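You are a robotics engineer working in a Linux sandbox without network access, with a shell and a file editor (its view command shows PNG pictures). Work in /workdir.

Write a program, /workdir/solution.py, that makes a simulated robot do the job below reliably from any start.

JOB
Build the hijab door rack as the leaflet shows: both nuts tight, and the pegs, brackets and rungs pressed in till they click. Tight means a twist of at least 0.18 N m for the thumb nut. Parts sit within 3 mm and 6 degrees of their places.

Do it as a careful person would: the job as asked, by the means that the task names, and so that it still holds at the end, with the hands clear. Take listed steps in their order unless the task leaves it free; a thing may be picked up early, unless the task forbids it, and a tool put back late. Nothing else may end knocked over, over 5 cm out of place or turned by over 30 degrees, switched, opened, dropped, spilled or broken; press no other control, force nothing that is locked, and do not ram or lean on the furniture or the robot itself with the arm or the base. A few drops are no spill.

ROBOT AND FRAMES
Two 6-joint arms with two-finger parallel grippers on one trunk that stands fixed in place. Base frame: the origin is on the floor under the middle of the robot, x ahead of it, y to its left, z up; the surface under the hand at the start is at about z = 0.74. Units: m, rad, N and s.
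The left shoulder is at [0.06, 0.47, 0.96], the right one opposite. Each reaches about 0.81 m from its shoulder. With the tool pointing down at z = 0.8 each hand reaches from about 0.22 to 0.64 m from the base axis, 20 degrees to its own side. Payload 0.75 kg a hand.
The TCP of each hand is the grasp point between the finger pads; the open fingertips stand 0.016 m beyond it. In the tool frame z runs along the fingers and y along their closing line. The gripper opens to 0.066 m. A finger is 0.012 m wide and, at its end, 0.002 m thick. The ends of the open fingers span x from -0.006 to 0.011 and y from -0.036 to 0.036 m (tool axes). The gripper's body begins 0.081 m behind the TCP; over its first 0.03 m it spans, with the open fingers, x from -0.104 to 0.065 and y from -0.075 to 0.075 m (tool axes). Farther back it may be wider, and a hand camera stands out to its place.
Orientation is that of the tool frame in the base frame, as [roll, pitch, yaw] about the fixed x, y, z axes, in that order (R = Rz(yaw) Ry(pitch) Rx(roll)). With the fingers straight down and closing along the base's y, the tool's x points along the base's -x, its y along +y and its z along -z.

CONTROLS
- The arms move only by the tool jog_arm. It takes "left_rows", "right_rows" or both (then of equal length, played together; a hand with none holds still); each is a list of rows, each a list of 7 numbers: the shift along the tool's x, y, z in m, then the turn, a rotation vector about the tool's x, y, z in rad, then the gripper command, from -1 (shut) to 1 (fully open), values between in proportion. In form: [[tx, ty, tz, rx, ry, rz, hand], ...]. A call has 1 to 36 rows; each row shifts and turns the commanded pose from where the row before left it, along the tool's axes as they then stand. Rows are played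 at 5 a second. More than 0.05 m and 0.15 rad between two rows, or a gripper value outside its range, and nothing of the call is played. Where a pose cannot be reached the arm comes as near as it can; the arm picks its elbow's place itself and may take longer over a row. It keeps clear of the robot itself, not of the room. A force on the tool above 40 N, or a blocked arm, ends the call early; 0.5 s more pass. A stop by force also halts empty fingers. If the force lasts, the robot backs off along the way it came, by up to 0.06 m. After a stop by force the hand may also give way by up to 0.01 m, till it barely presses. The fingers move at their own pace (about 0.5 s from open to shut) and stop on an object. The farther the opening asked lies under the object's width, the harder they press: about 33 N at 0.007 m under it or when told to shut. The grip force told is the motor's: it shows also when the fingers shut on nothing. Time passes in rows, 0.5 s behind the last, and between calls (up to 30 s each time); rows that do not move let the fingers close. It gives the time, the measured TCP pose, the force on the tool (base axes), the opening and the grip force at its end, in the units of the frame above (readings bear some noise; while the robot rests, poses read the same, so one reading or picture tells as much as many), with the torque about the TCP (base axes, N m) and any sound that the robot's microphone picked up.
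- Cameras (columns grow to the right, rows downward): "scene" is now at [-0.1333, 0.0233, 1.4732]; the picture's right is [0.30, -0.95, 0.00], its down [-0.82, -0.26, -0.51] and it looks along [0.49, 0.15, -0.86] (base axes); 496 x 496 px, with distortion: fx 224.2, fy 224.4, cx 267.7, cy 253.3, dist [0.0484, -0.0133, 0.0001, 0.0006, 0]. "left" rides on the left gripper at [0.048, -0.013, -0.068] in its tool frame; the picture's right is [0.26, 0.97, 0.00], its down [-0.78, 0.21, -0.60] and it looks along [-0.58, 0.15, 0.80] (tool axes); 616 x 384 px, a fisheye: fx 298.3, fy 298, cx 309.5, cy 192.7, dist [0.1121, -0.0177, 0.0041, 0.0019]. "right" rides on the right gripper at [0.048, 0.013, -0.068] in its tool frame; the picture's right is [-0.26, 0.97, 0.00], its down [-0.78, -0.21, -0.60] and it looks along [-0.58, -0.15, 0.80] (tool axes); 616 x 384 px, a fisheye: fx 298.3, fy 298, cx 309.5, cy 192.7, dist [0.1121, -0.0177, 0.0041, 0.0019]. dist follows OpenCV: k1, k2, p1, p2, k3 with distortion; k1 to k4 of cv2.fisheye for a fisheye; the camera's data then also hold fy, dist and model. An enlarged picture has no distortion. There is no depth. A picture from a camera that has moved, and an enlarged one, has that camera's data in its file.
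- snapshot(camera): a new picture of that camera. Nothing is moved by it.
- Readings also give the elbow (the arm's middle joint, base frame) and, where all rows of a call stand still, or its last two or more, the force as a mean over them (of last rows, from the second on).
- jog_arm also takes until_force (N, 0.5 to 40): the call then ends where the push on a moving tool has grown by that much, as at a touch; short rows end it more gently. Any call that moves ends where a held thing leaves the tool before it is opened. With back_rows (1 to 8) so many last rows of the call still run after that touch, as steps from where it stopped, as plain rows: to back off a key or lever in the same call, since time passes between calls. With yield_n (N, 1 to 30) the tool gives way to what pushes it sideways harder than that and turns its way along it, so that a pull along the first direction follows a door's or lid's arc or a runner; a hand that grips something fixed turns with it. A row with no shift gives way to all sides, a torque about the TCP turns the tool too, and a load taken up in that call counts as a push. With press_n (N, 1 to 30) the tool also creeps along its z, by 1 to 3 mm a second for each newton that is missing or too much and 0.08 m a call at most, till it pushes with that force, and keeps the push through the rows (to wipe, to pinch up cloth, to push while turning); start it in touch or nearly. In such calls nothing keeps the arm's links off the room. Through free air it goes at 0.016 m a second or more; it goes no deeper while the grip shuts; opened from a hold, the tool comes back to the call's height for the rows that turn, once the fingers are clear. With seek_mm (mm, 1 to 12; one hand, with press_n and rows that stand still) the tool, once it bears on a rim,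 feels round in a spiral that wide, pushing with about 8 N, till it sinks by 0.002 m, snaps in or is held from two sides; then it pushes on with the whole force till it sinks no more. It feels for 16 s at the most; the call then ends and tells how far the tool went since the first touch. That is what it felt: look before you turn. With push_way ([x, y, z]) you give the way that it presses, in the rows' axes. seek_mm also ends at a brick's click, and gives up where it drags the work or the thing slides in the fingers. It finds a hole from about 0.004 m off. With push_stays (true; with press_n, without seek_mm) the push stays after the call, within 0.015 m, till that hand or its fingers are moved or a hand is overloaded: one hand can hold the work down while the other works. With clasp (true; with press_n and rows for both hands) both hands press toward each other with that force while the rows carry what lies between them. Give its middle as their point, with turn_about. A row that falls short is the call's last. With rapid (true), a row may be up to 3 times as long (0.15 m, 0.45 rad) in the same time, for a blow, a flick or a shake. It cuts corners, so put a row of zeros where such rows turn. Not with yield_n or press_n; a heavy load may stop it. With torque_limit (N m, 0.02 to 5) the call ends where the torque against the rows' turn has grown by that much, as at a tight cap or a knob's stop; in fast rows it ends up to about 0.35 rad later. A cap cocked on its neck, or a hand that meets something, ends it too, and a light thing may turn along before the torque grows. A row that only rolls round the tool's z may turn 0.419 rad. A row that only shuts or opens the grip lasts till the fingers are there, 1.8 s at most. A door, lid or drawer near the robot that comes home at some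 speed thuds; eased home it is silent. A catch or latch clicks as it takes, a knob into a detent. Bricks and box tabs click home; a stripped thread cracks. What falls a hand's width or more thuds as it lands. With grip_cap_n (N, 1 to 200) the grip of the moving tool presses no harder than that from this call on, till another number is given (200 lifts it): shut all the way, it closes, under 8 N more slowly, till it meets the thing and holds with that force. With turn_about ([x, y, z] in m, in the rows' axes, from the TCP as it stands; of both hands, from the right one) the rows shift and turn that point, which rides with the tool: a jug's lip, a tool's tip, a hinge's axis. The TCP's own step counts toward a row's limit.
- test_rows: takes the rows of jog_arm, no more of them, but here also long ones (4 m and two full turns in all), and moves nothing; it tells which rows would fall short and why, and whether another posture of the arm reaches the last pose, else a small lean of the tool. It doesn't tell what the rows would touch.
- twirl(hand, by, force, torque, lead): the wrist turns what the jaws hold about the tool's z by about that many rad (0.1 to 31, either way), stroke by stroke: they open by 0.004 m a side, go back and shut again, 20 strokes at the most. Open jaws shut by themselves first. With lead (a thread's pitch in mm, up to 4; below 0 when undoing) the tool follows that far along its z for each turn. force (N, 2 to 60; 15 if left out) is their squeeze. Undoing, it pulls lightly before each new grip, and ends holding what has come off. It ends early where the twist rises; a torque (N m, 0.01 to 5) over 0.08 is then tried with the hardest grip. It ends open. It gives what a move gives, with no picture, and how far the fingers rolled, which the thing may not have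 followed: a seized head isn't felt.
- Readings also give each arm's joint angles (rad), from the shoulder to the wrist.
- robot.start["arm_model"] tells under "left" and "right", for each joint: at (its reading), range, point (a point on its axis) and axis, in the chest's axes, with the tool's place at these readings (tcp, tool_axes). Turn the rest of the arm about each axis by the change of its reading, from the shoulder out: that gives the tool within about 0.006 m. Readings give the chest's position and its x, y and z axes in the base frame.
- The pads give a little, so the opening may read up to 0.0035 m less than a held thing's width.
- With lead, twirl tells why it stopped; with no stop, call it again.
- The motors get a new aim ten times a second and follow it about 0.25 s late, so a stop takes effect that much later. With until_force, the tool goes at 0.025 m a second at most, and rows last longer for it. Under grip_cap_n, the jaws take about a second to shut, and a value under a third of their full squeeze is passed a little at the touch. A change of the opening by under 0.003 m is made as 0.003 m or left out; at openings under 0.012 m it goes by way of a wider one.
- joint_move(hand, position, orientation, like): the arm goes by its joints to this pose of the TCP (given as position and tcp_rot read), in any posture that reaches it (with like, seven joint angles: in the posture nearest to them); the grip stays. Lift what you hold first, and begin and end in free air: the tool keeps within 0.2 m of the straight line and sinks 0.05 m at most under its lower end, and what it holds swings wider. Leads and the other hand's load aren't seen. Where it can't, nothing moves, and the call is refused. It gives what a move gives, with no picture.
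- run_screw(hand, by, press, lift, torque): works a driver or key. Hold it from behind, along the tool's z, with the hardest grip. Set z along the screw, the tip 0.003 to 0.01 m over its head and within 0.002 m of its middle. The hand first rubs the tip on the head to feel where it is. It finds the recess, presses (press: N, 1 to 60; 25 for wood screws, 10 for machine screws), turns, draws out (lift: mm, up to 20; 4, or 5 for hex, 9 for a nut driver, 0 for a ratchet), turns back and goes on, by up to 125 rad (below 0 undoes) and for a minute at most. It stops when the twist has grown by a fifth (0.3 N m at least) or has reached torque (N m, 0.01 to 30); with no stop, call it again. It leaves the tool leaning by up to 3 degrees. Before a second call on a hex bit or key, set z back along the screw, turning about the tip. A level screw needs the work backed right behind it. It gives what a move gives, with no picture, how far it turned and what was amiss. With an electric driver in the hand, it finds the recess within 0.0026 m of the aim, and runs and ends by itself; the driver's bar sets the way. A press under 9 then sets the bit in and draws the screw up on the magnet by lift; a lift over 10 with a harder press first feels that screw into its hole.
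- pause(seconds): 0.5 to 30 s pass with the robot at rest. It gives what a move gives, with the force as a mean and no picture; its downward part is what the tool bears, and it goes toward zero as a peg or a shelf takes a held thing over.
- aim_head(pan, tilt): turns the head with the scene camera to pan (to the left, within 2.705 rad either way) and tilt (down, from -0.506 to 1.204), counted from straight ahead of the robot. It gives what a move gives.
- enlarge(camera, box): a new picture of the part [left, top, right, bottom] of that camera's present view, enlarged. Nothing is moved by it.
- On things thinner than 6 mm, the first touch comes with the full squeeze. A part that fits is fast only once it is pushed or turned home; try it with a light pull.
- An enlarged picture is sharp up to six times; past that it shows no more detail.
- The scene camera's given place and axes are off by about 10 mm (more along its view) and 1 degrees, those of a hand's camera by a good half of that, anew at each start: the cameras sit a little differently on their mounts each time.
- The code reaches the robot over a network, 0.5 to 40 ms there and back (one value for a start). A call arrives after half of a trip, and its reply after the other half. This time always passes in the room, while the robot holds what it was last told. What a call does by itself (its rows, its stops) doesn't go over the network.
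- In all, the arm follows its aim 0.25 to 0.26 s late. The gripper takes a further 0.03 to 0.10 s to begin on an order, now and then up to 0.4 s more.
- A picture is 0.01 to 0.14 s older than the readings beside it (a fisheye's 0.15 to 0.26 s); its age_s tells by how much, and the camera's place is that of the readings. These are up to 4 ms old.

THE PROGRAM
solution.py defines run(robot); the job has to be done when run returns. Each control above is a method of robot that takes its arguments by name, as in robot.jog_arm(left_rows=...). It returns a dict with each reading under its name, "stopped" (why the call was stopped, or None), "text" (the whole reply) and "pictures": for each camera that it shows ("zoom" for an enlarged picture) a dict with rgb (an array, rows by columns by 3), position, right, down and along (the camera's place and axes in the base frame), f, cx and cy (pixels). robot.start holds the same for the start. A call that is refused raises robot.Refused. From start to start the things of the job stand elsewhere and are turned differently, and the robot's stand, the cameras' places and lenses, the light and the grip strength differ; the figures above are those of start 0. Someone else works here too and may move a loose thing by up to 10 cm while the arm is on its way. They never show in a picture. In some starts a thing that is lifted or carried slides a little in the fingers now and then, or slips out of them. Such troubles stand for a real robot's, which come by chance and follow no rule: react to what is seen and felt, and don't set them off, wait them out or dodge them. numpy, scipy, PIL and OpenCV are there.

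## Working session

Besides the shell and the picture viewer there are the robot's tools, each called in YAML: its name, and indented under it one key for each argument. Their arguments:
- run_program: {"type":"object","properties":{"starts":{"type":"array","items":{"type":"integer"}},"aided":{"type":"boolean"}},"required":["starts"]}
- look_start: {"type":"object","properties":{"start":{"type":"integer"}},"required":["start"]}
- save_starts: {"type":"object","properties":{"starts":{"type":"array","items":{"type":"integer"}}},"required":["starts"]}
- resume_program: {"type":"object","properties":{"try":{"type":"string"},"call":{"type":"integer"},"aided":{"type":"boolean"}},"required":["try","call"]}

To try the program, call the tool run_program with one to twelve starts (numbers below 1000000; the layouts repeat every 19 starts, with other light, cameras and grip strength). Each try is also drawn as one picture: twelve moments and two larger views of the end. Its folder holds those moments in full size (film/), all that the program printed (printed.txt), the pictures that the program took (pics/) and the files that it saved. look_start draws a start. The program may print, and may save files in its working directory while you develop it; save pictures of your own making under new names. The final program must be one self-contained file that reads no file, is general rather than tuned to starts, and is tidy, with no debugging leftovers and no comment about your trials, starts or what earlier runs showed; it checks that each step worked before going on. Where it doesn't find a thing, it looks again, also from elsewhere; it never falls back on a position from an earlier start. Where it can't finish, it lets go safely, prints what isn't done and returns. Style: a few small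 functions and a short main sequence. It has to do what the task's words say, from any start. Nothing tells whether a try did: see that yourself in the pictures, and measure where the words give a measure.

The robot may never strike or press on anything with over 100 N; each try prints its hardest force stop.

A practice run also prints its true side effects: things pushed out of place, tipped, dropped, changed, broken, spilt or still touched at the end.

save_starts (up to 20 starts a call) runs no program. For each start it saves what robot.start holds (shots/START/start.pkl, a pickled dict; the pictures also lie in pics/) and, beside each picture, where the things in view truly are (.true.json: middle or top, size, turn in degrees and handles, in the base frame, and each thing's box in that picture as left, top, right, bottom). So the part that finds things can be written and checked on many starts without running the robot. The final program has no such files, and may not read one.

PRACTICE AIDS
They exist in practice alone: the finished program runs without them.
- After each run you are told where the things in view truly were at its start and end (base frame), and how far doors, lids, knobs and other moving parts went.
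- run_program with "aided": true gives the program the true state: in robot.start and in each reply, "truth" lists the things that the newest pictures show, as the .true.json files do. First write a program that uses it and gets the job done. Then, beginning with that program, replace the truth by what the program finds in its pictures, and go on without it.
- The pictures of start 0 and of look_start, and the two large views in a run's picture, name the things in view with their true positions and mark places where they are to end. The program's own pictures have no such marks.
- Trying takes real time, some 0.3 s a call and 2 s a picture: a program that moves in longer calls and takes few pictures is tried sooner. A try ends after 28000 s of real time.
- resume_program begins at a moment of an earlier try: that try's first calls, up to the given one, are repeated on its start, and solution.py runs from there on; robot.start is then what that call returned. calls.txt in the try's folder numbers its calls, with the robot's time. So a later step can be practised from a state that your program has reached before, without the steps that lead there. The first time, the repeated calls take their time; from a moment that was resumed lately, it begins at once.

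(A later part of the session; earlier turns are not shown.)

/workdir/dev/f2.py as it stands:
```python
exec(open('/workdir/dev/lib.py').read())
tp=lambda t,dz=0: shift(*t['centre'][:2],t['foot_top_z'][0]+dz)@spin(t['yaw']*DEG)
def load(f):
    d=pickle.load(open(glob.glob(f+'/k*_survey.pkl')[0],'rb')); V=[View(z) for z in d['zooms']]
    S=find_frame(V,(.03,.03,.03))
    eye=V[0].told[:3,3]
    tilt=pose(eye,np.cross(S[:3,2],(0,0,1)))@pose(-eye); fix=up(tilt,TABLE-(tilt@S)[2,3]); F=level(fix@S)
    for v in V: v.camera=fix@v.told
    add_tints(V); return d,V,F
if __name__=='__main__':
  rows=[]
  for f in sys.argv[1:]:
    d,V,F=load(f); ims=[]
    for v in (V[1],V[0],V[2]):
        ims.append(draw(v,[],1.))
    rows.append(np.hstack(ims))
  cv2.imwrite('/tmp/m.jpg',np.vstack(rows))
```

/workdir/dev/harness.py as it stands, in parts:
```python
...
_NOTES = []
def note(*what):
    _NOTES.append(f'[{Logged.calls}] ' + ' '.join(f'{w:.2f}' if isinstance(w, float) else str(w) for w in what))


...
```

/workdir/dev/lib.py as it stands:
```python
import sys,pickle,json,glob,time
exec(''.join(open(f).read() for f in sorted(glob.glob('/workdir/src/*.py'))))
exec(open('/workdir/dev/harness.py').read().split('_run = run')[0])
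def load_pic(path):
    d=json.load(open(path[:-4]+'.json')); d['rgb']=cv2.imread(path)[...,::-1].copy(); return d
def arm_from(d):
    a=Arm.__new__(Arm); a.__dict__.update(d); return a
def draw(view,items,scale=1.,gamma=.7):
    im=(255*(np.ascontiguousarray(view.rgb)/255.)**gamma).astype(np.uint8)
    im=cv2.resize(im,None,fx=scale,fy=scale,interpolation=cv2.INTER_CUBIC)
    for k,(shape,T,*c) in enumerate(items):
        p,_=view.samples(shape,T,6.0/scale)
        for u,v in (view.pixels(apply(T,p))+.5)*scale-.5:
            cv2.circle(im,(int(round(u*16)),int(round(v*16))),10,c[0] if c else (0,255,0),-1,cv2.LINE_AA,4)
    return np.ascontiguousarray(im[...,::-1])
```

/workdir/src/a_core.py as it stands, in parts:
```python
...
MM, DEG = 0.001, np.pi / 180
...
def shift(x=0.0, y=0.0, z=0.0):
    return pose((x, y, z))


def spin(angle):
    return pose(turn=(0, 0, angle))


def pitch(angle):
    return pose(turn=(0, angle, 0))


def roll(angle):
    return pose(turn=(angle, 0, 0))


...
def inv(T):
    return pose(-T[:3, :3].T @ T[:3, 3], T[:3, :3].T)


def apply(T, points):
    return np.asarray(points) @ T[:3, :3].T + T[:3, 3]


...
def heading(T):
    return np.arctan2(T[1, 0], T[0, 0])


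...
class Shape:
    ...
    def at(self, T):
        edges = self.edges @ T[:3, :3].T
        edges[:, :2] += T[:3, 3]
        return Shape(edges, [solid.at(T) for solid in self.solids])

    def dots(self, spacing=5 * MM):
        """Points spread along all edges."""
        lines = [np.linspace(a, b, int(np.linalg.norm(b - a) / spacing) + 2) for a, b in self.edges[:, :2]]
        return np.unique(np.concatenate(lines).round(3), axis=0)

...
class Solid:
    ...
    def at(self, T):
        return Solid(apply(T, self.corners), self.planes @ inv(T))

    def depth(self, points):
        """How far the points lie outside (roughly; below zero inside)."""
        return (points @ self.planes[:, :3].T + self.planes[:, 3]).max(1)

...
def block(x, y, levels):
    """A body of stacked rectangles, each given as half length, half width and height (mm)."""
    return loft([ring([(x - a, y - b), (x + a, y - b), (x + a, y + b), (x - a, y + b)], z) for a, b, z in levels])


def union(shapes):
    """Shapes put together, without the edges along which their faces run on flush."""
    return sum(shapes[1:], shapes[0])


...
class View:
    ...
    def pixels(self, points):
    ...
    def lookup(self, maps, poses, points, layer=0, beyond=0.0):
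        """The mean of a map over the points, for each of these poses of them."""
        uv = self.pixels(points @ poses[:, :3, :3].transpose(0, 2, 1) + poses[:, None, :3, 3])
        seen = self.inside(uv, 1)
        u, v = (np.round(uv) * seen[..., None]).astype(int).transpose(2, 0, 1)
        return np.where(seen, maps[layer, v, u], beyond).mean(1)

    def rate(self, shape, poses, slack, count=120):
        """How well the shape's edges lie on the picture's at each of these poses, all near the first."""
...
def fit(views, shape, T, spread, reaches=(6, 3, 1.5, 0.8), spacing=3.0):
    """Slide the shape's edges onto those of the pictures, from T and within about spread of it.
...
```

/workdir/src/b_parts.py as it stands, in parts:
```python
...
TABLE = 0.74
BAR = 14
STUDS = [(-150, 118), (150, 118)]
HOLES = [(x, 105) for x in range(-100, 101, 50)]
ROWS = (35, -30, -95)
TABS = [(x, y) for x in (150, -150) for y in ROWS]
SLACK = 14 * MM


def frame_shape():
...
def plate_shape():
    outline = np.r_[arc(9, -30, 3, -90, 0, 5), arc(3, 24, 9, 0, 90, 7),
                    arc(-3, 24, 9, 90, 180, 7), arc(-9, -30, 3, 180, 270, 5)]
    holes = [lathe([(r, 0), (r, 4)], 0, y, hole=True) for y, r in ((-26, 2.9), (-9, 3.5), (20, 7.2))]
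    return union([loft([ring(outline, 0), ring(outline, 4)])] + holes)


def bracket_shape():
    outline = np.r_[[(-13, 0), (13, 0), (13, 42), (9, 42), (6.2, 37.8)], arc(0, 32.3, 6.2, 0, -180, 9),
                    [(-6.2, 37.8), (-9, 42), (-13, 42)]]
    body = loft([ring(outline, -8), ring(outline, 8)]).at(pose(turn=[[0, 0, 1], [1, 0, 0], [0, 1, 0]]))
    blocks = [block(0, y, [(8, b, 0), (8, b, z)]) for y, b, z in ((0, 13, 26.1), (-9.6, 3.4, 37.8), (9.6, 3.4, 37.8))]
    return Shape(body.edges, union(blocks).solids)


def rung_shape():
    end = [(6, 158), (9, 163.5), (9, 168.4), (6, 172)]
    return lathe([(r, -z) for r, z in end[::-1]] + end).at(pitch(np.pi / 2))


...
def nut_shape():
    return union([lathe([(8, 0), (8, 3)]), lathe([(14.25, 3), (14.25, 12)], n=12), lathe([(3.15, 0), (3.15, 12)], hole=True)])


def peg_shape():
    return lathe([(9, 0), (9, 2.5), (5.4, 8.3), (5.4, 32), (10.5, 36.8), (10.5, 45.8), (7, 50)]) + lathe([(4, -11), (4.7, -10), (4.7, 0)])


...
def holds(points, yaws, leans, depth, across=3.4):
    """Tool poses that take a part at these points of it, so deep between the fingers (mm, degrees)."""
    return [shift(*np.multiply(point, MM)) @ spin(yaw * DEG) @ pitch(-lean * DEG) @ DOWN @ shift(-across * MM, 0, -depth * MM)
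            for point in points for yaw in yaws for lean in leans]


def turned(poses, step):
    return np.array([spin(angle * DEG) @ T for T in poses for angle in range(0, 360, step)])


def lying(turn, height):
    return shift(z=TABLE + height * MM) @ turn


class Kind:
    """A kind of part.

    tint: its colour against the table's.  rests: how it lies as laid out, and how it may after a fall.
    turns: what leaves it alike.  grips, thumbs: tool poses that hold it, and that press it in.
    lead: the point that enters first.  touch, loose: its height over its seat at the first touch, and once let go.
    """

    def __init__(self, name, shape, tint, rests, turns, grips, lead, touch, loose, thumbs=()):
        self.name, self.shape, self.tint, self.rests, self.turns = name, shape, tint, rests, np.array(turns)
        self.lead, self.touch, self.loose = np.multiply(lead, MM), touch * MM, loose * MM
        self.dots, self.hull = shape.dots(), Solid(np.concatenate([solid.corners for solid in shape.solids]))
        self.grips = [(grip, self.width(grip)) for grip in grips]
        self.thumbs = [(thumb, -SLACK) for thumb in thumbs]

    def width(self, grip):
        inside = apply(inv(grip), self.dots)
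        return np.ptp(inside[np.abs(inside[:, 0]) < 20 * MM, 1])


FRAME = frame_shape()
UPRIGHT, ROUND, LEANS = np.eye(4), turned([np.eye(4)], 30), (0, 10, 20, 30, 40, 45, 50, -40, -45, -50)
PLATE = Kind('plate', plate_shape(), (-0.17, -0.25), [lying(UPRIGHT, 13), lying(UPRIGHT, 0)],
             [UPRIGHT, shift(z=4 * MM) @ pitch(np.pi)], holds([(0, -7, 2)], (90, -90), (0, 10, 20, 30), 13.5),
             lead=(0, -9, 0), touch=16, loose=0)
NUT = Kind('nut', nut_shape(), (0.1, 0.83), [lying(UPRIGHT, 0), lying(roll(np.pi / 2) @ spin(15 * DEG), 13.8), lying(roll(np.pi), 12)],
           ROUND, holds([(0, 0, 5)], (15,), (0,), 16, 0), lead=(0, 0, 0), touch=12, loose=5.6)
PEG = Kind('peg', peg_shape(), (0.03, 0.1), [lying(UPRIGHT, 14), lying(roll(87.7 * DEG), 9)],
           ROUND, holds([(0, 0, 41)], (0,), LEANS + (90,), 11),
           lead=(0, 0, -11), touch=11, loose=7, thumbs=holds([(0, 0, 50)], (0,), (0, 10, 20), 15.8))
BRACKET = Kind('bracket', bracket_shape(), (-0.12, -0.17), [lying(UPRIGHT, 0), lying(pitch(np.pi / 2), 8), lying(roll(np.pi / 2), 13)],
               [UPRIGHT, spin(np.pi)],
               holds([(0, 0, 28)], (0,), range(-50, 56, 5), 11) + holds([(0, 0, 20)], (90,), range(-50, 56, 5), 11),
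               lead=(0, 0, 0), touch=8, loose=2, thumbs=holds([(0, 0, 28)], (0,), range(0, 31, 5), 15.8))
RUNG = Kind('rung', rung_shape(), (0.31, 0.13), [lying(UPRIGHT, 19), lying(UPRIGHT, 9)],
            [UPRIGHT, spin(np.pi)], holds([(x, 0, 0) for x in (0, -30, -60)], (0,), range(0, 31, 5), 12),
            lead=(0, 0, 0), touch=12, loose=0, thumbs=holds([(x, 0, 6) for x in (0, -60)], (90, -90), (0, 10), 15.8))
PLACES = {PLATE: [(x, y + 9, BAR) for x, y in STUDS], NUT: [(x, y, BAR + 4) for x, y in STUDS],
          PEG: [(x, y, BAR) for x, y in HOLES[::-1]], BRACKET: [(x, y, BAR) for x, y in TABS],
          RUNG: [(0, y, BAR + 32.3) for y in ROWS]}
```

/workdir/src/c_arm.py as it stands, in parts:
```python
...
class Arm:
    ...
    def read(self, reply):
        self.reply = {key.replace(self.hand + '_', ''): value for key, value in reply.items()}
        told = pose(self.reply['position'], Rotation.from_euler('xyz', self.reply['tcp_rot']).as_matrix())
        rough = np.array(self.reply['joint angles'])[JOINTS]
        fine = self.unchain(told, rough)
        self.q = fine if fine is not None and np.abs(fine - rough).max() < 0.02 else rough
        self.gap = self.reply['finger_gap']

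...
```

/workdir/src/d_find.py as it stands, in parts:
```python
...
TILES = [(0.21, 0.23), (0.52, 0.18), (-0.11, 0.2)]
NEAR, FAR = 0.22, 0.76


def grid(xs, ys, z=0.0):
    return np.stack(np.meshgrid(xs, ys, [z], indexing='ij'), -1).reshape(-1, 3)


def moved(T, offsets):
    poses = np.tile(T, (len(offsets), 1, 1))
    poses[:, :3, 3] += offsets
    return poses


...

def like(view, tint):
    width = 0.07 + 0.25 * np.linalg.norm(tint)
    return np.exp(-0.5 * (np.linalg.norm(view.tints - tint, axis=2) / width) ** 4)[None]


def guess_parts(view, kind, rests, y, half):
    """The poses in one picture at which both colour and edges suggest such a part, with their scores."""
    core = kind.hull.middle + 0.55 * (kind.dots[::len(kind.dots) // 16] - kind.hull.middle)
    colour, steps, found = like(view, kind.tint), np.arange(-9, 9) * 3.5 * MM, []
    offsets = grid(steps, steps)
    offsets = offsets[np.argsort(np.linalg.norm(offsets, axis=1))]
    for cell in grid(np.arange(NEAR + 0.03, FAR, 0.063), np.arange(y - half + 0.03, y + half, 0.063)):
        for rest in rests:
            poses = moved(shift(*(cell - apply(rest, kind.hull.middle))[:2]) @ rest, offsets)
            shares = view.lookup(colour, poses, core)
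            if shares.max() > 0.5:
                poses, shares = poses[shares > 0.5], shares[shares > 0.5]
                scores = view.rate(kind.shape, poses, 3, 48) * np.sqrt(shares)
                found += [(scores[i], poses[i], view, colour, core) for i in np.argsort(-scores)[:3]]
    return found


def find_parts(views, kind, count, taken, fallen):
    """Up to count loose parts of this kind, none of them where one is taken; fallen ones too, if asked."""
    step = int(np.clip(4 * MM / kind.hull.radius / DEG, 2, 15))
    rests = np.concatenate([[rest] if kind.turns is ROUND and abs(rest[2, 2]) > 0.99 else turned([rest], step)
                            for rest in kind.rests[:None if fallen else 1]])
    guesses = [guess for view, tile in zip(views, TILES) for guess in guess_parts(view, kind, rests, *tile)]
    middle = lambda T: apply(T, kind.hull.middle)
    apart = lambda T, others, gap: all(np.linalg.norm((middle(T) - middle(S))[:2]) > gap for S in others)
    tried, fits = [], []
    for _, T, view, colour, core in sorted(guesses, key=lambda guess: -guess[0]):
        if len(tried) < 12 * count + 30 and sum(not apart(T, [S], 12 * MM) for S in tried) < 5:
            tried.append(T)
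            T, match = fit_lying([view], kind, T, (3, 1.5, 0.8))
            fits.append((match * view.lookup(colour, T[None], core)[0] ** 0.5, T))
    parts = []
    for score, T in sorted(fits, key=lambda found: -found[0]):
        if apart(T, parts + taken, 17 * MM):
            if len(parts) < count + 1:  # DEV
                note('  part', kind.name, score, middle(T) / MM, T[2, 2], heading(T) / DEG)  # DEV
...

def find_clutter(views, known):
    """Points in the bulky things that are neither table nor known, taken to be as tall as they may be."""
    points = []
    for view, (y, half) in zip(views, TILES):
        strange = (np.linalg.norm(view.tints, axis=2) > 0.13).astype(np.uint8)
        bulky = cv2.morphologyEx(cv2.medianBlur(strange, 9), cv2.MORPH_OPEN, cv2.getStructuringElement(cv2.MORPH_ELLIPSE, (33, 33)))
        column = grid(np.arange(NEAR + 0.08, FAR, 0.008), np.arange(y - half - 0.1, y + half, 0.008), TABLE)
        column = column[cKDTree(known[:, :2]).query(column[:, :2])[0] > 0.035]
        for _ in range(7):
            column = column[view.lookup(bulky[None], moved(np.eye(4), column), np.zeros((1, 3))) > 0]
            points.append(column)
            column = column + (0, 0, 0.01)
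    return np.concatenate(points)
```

View /tmp/m.jpg

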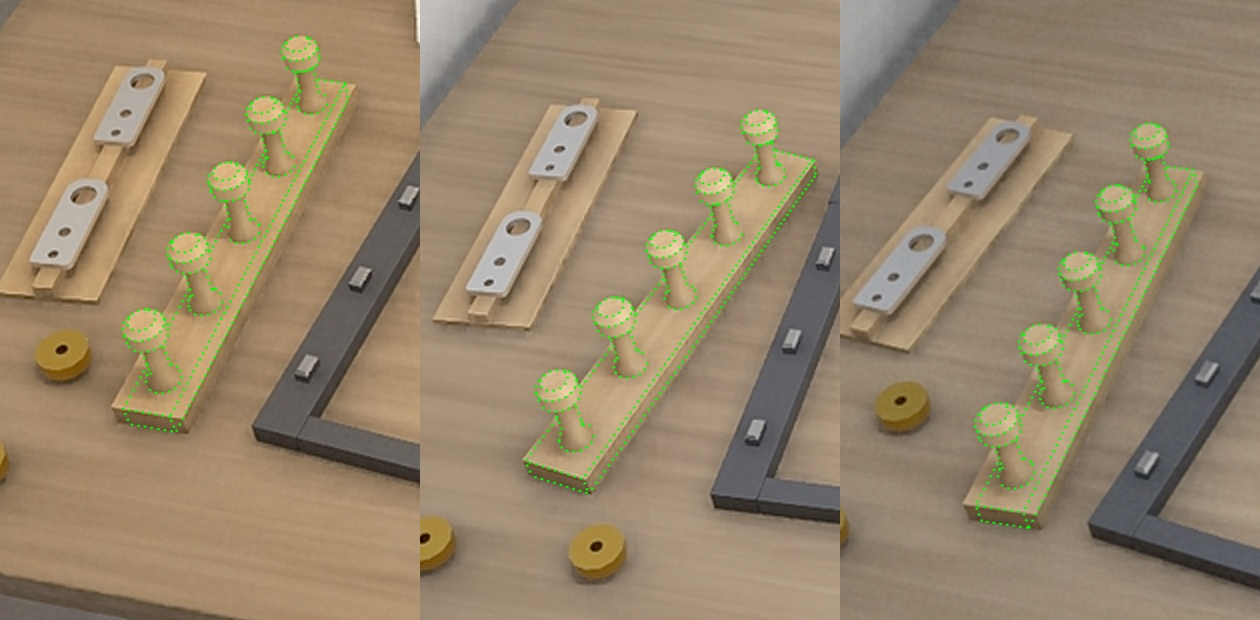

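```bash
cd /workdir && python3 - <<'E'
s=open('src/b_parts.py').read()
a=s.index('class Kind:')
s=s[:a]+'''class Kind:
    """A kind of part.

    tint: its colour against the table's.  rests: how it lies as laid out, and how it may after a fall.
    turns: what leaves it alike.  grips, thumbs: tool poses that hold it, and that press it in.
    lead: the point that enters first.  touch, loose: its height over its seat at the first touch, and once let go.
    """

    def __init__(self, name, shape, tint, rests, turns=(), grips=(), thumbs=(), lead=(0, 0, 0), touch=0, loose=0):
        self.name, self.shape, self.tint, self.rests, self.turns = name, shape, tint, rests, np.array(turns)
        self.lead, self.touch, self.loose = np.multiply(lead, MM), touch * MM, loose * MM
        self.dots, self.hull = shape.dots(), Solid(np.concatenate([solid.corners for solid in shape.solids]))
        self.core = self.hull.middle + 0.55 * (self.dots[::len(self.dots) // 16] - self.hull.middle)
        self.grips = [(grip, self.width(grip) + SLACK) for grip in grips]
        self.thumbs = [(thumb, 0.0) for thumb in thumbs]

    def width(self, grip):
        inside = apply(inv(grip), self.dots)
        return np.ptp(inside[np.abs(inside[:, 0]) < 20 * MM, 1])

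    def middle(self, T):
        return apply(T, self.hull.middle)


FRAME = frame_shape()
UPRIGHT, HALF, ROUND = np.eye(4), turned([np.eye(4)], 180), turned([np.eye(4)], 30)
PLATE = Kind('plate', plate_shape(), (-0.17, -0.25), [lying(UPRIGHT, 13), lying(UPRIGHT, 0)],
             [UPRIGHT, shift(z=4 * MM) @ pitch(np.pi)], holds([(0, -7, 2)], (90, -90), (0, 10, 20, 30), 12.5),
             lead=(0, -9, 0), touch=16, loose=1.5)
NUT = Kind('nut', nut_shape(), (0.1, 0.83),
           [lying(UPRIGHT, 0), lying(roll(np.pi / 2) @ spin(15 * DEG), 13.8), lying(roll(np.pi), 12)],
           ROUND, holds([(0, 0, 5)], (15,), (0,), 16, 0), touch=12, loose=5.6)
PEG = Kind('peg', peg_shape(), (0.03, 0.1), [lying(UPRIGHT, 14), lying(roll(87.7 * DEG), 9)],
           ROUND, holds([(0, 0, 41)], (0,), (0, 10, 20, 30, 40, 50, 55, 60, -50, -55, -60), 11),
           holds([(0, 0, 50)], (0,), (0, 10, 20), 15.8), lead=(0, 0, -11), touch=11, loose=6)
BRACKET = Kind('bracket', bracket_shape(), (-0.12, -0.17),
               [lying(UPRIGHT, 0), lying(pitch(np.pi / 2), 8), lying(roll(np.pi / 2), 13)], HALF,
               holds([(0, 0, 28)], (0,), range(-55, 56, 5), 11) + holds([(0, 0, 20)], (90,), range(-55, 56, 5), 11),
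               holds([(0, 0, 26.5)], (0,), range(0, 31, 5), 15.8), touch=8, loose=2)
RUNG = Kind('rung', rung_shape(), (0.31, 0.13), [lying(UPRIGHT, 19), lying(UPRIGHT, 9)], HALF,
            holds([(x, 0, 0) for x in (0, -30, -60)], (0,), range(0, 31, 5), 12),
            holds([(0, 0, 6)], (90,), (0, 10), 15.8), touch=12)
STRIP = Kind('strip of pegs', union([block(0, 0, [(130, 18, 0.5), (130, 18, 14)])] + [PEG.shape.at(T) for T in SOCKETS]),
             PEG.tint, [lying(UPRIGHT, 0)])
STEPS = [(kind, shift(*np.multiply(place, MM))) for kind, places in (
    (PLATE, [(x, y + 9, BAR) for x, y in STUDS]), (NUT, [(x, y, BAR + 4) for x, y in STUDS]),
    (PEG, [(x, y, BAR) for x, y in HOLES[::-1]]), (BRACKET, [(x, y, BAR) for x, y in TABS]),
    (RUNG, [(0, y, BAR + 32.3) for y in ROWS])) for place in places]
'''
s=s.replace("SLACK = 14 * MM\n","SOCKETS = [shift(k * 54 * MM, 0, 14 * MM) for k in range(-2, 3)]\nSLACK = 14 * MM\n")
open('src/b_parts.py','w').write(s)

s=open('src/d_find.py').read()
a=s.index('def like(')
b=s.index('def find_clutter')
s=s[:a]+'''def like(view, tint):
    width = 0.07 + 0.25 * np.linalg.norm(tint)
    return np.exp(-0.5 * (np.linalg.norm(view.tints - tint, axis=2) / width) ** 4)[None]


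def wooden(view):
    return np.linalg.norm(view.tints - (0.03, 0.08), axis=2) < 0.16


def guess_parts(view, kind, rests, y, half):
    """The poses in one picture at which both colour and edges suggest such a part, with their scores."""
    colour, steps, found = like(view, kind.tint), np.arange(-9, 9) * 3.5 * MM, []
    offsets = grid(steps, steps)
    offsets = offsets[np.argsort(np.linalg.norm(offsets, axis=1))]
    for cell in grid(np.arange(NEAR + 0.03, FAR, 0.063), np.arange(y - half + 0.03, y + half, 0.063)):
        for rest in rests:
            poses = moved(shift(*(cell - kind.middle(rest))[:2]) @ rest, offsets)
            shares = view.lookup(colour, poses, kind.core)
            if shares.max() > 0.5:
                poses, shares = poses[shares > 0.5], shares[shares > 0.5]
                scores = view.rate(kind.shape, poses, 3, 48) * np.sqrt(shares)
                found += [(scores[i], poses[i], view) for i in np.argsort(-scores)[:3]]
    return found


def judge(view, kind, T):
    """Fit a guess, and score it by its edges, its colour and the wood round it."""
    foot = shift(*kind.middle(T))
    S, match, _ = fit([view], kind.shape.at(inv(foot) @ T), foot, FLAT, (3, 1.5, 0.8), 2.0)
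    T = S @ inv(foot) @ T
    mask = np.zeros(view.rgb.shape[:2], np.uint8)
    cv2.fillConvexPoly(mask, cv2.convexHull(view.pixels(apply(T, kind.dots)).round().astype(np.int32)), 1)
    round_it = cv2.dilate(mask, np.ones((13, 13))) > cv2.dilate(mask, np.ones((5, 5)))
    wood = (wooden(view) & round_it).sum() / (round_it.sum() + 1)
    colour = view.lookup(like(view, kind.tint), T[None], kind.core)[0]
    return np.sqrt(match * view.rate(kind.shape, T[None], 1)[0] * colour * wood), T


def find_parts(views, kind, rests, count, taken):
    """Up to count parts of this kind that lie in one of these ways, and not where there are solids already."""
    step = int(np.clip(4 * MM / kind.hull.radius / DEG, 2, 15))
    rests = np.concatenate([[rest] if len(kind.turns) > 2 and abs(rest[2, 2]) > 0.99 else turned([rest], step)
                            for rest in rests])
    guesses = [guess for view, tile in zip(views, TILES) for guess in guess_parts(view, kind, rests, *tile)]
    tried, fits, parts = np.zeros((0, 3)), [], []
    for _, T, view in sorted(guesses, key=lambda guess: -guess[0]):
        crowd = (np.linalg.norm(tried - kind.middle(T), axis=1) < 12 * MM).sum()
        if len(fits) < 20 * count + 50 and crowd < 4 and is_free(kind, T, taken):
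            tried = np.r_[tried, [kind.middle(T)]]
            fits.append(judge(view, kind, T))
    for score, T in sorted(fits, key=lambda found: -found[0]):
        if score > 0.25 and is_free(kind, T, taken + [kind.hull.at(S) for S in parts]):
            parts.append(T)
            if len(parts) < count + 2:  # DEV
                note('  part', kind.name, score, kind.middle(T) / MM, T[2, 2], heading(T) / DEG)  # DEV
    return parts[:count]


def is_free(kind, T, solids):
    core = apply(T, kind.core)
    return all(solid.depth(core).min() > 0 for solid in solids)


def find_edge(view):
    """How far ahead the table's top begins."""
    light = view.image.sum(2)
    top = (wooden(view) & (light > 0.72 * np.median(light[wooden(view)]))).astype(float)[None]
    xs = np.arange(0.18, 0.34, 0.002)
    shares = view.lookup(top, moved(np.eye(4), grid(xs, [0])), grid([0], np.arange(0.08, 0.36, 0.01), TABLE))
    return xs[np.argmax(shares > 0.6)]


'''+s[b:]
s=s.replace("NEAR, FAR = 0.22, 0.76\n","NEAR, FAR = 0.22, 0.76\nFLAT = np.array([0.005, 0.005, 1e-4, 1e-3, 1e-3, 0.15])\n")
open('src/d_find.py','w').write(s)
E
cat > dev/f1.py <<'E'
src=open('/workdir/dev/f2.py').read().split("if __name__")[0]; exec(src)
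NAMES={PLATE:'hanging plate',NUT:'thumb nut',STRIP:'scarf peg',BRACKET:'rung bracket',RUNG:'rung'}
for f in sys.argv[1:]:
    d,V,F=load(f); Ft=tp([t for t in d['truth'] if t['name']=='rack frame'][0]); W=Ft@inv(F)
    out=f'{f[-11:]} edge {apply(W,[find_edge(V[0]),.2,TABLE])[0]:.3f}'; taken=FRAME.at(F).solids
    for kind,n in ((NUT,2),(RUNG,3),(STRIP,1),(BRACKET,6),(PLATE,2)):
        t0=time.time(); _NOTES.clear(); P=find_parts(V,kind,kind.rests[:1],n,taken); sc=[float(l.split('[')[1].split()[-1]) for l in _NOTES]
        taken=taken+[kind.hull.at(T) for T in P]
        C=np.array([apply(W@T,(kind.dots.max(0)+kind.dots.min(0))/2) for T in P]) if kind is not STRIP else np.array([(W@P[0]@S)[:3,3] for S in SOCKETS])
        e=[np.linalg.norm(C[:,:2]-t['centre'][:2],axis=1).min()/MM for t in d['truth'] if t['name']==NAMES[kind]]
        out+=f' | {kind.name[:5]} {len(P)} {sc[n-1]:.2f}/{sc[n] if len(sc)>n else 0:.2f} e{max(e+[0]):.0f} {time.time()-t0:.0f}s'
    print(out,flush=True)
E
(python3 dev/f1.py runs/020_start1 runs/023_start18 runs/020_start13 & python3 dev/f1.py runs/023_start6 runs/025_start0; wait)
```

```text
/023_start6 edge 0.251 | nut 2 0.74/0.00 e0 0s | rung 3 0.76/0.37 e2 17s | strip 1 0.50/0.30 e2 128s | brack 6 0.54/0.40 e3 11s | plate 2 0.68/0.46 e3 11s
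/020_start1 edge 0.253 | nut 2 0.79/0.00 e0 0s | rung 3 0.74/0.32 e2 17s | strip 1 0.51/0.30 e1 136s | brack 6 0.62/0.38 e3 10s | plate 2 0.73/0.46 e2 11s
/025_start0 edge 0.251 | nut 2 0.78/0.00 e0 0s | rung 3 0.77/0.32 e1 17s | strip 1 0.56/0.30 e2 123s | brack 6 0.59/0.34 e1 9s | plate 2 0.72/0.44 e1 10s
023_start18 edge 0.251 | nut 2 0.74/0.00 e0 0s | rung 3 0.76/0.30 e1 17s | strip 1 0.49/0.30 e1 114s | brack 6 0.54/0.38 e2 10s | plate 2 0.66/0.46 e1 10s
020_start13 edge 0.252 | nut 2 0.72/0.00 e0 0s | rung 3 0.75/0.43 e0 15s | strip 1 0.56/0.28 e1 115s | brack 6 0.64/0.36 e1 9s | plate 2 0.75/0.47 e1 10s
```

```bash
cd /workdir && python3 - <<'E'
s=open('src/d_find.py').read()
s=s.replace("""    step = int(np.clip(4 * MM / kind.hull.radius / DEG, 2, 15))
    rests = np.concatenate([[rest] if len(kind.turns) > 2 and abs(rest[2, 2]) > 0.99 else turned([rest], step)
                            for rest in rests])
""","""    step, alike = int(np.clip(4 * MM / kind.hull.radius / DEG, 3, 15)), (kind.turns[:, 2, 2] > 0).sum()
    rests = [spin(angle * DEG) @ rest for rest in rests
             for angle in range(0, 360 // alike if abs(rest[2, 2]) > 0.99 else 360, step)]
""")
s=s.replace("""    colour, steps, found = like(view, kind.tint), np.arange(-9, 9) * 3.5 * MM, []
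""","""    colour, found = like(view, kind.tint), []
    steps = np.arange(-0.04, 0.04, 3.3 * MM if kind.hull.radius < 0.1 else 5 * MM)
""").replace("grid(np.arange(NEAR + 0.03, FAR, 0.063), np.arange(y - half + 0.03, y + half, 0.063))","grid(np.arange(NEAR + 0.04, FAR, 0.08), np.arange(y - half + 0.04, y + half, 0.08))")
s=s.replace("np.argsort(-scores)[:3]]","np.argsort(-scores)[:5]]")
open('src/d_find.py','w').write(s)
s=open('src/b_parts.py').read()
s=s.replace("PEG.tint, [lying(UPRIGHT, 0)])","PEG.tint, [lying(UPRIGHT, 0)], HALF)").replace("rests, turns=(), grips=()","rests, turns, grips=()")
open('src/b_parts.py','w').write(s)
E
(python3 dev/f1.py runs/020_start1 runs/023_start18 runs/020_start13 & python3 dev/f1.py runs/023_start6 runs/025_start0; wait)
```

```text
/023_start6 edge 0.251 | nut 2 0.75/0.00 e0 0s | rung 3 0.76/0.31 e2 5s | strip 1 0.51/0.29 e2 29s | brack 6 0.54/0.41 e3 7s | plate 2 0.68/0.46 e3 11s
/020_start1 edge 0.253 | nut 2 0.77/0.00 e0 0s | rung 3 0.74/0.33 e2 5s | strip 1 0.54/0.28 e2 29s | brack 6 0.62/0.38 e3 6s | plate 2 0.74/0.47 e2 11s
/025_start0 edge 0.251 | nut 2 0.78/0.00 e0 1s | rung 3 0.77/0.31 e1 5s | strip 1 0.54/0.29 e2 30s | brack 6 0.59/0.32 e1 7s | plate 2 0.73/0.44 e1 10s
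023_start18 edge 0.251 | nut 2 0.73/0.00 e0 0s | rung 3 0.75/0.26 e1 5s | strip 1 0.50/0.33 e1 28s | brack 6 0.54/0.29 e2 7s | plate 2 0.66/0.47 e1 11s
020_start13 edge 0.252 | nut 2 0.72/0.00 e0 0s | rung 3 0.75/0.43 e0 5s | strip 1 0.58/0.29 e1 30s | brack 6 0.63/0.44 e1 7s | plate 2 0.75/0.48 e1 11s
```

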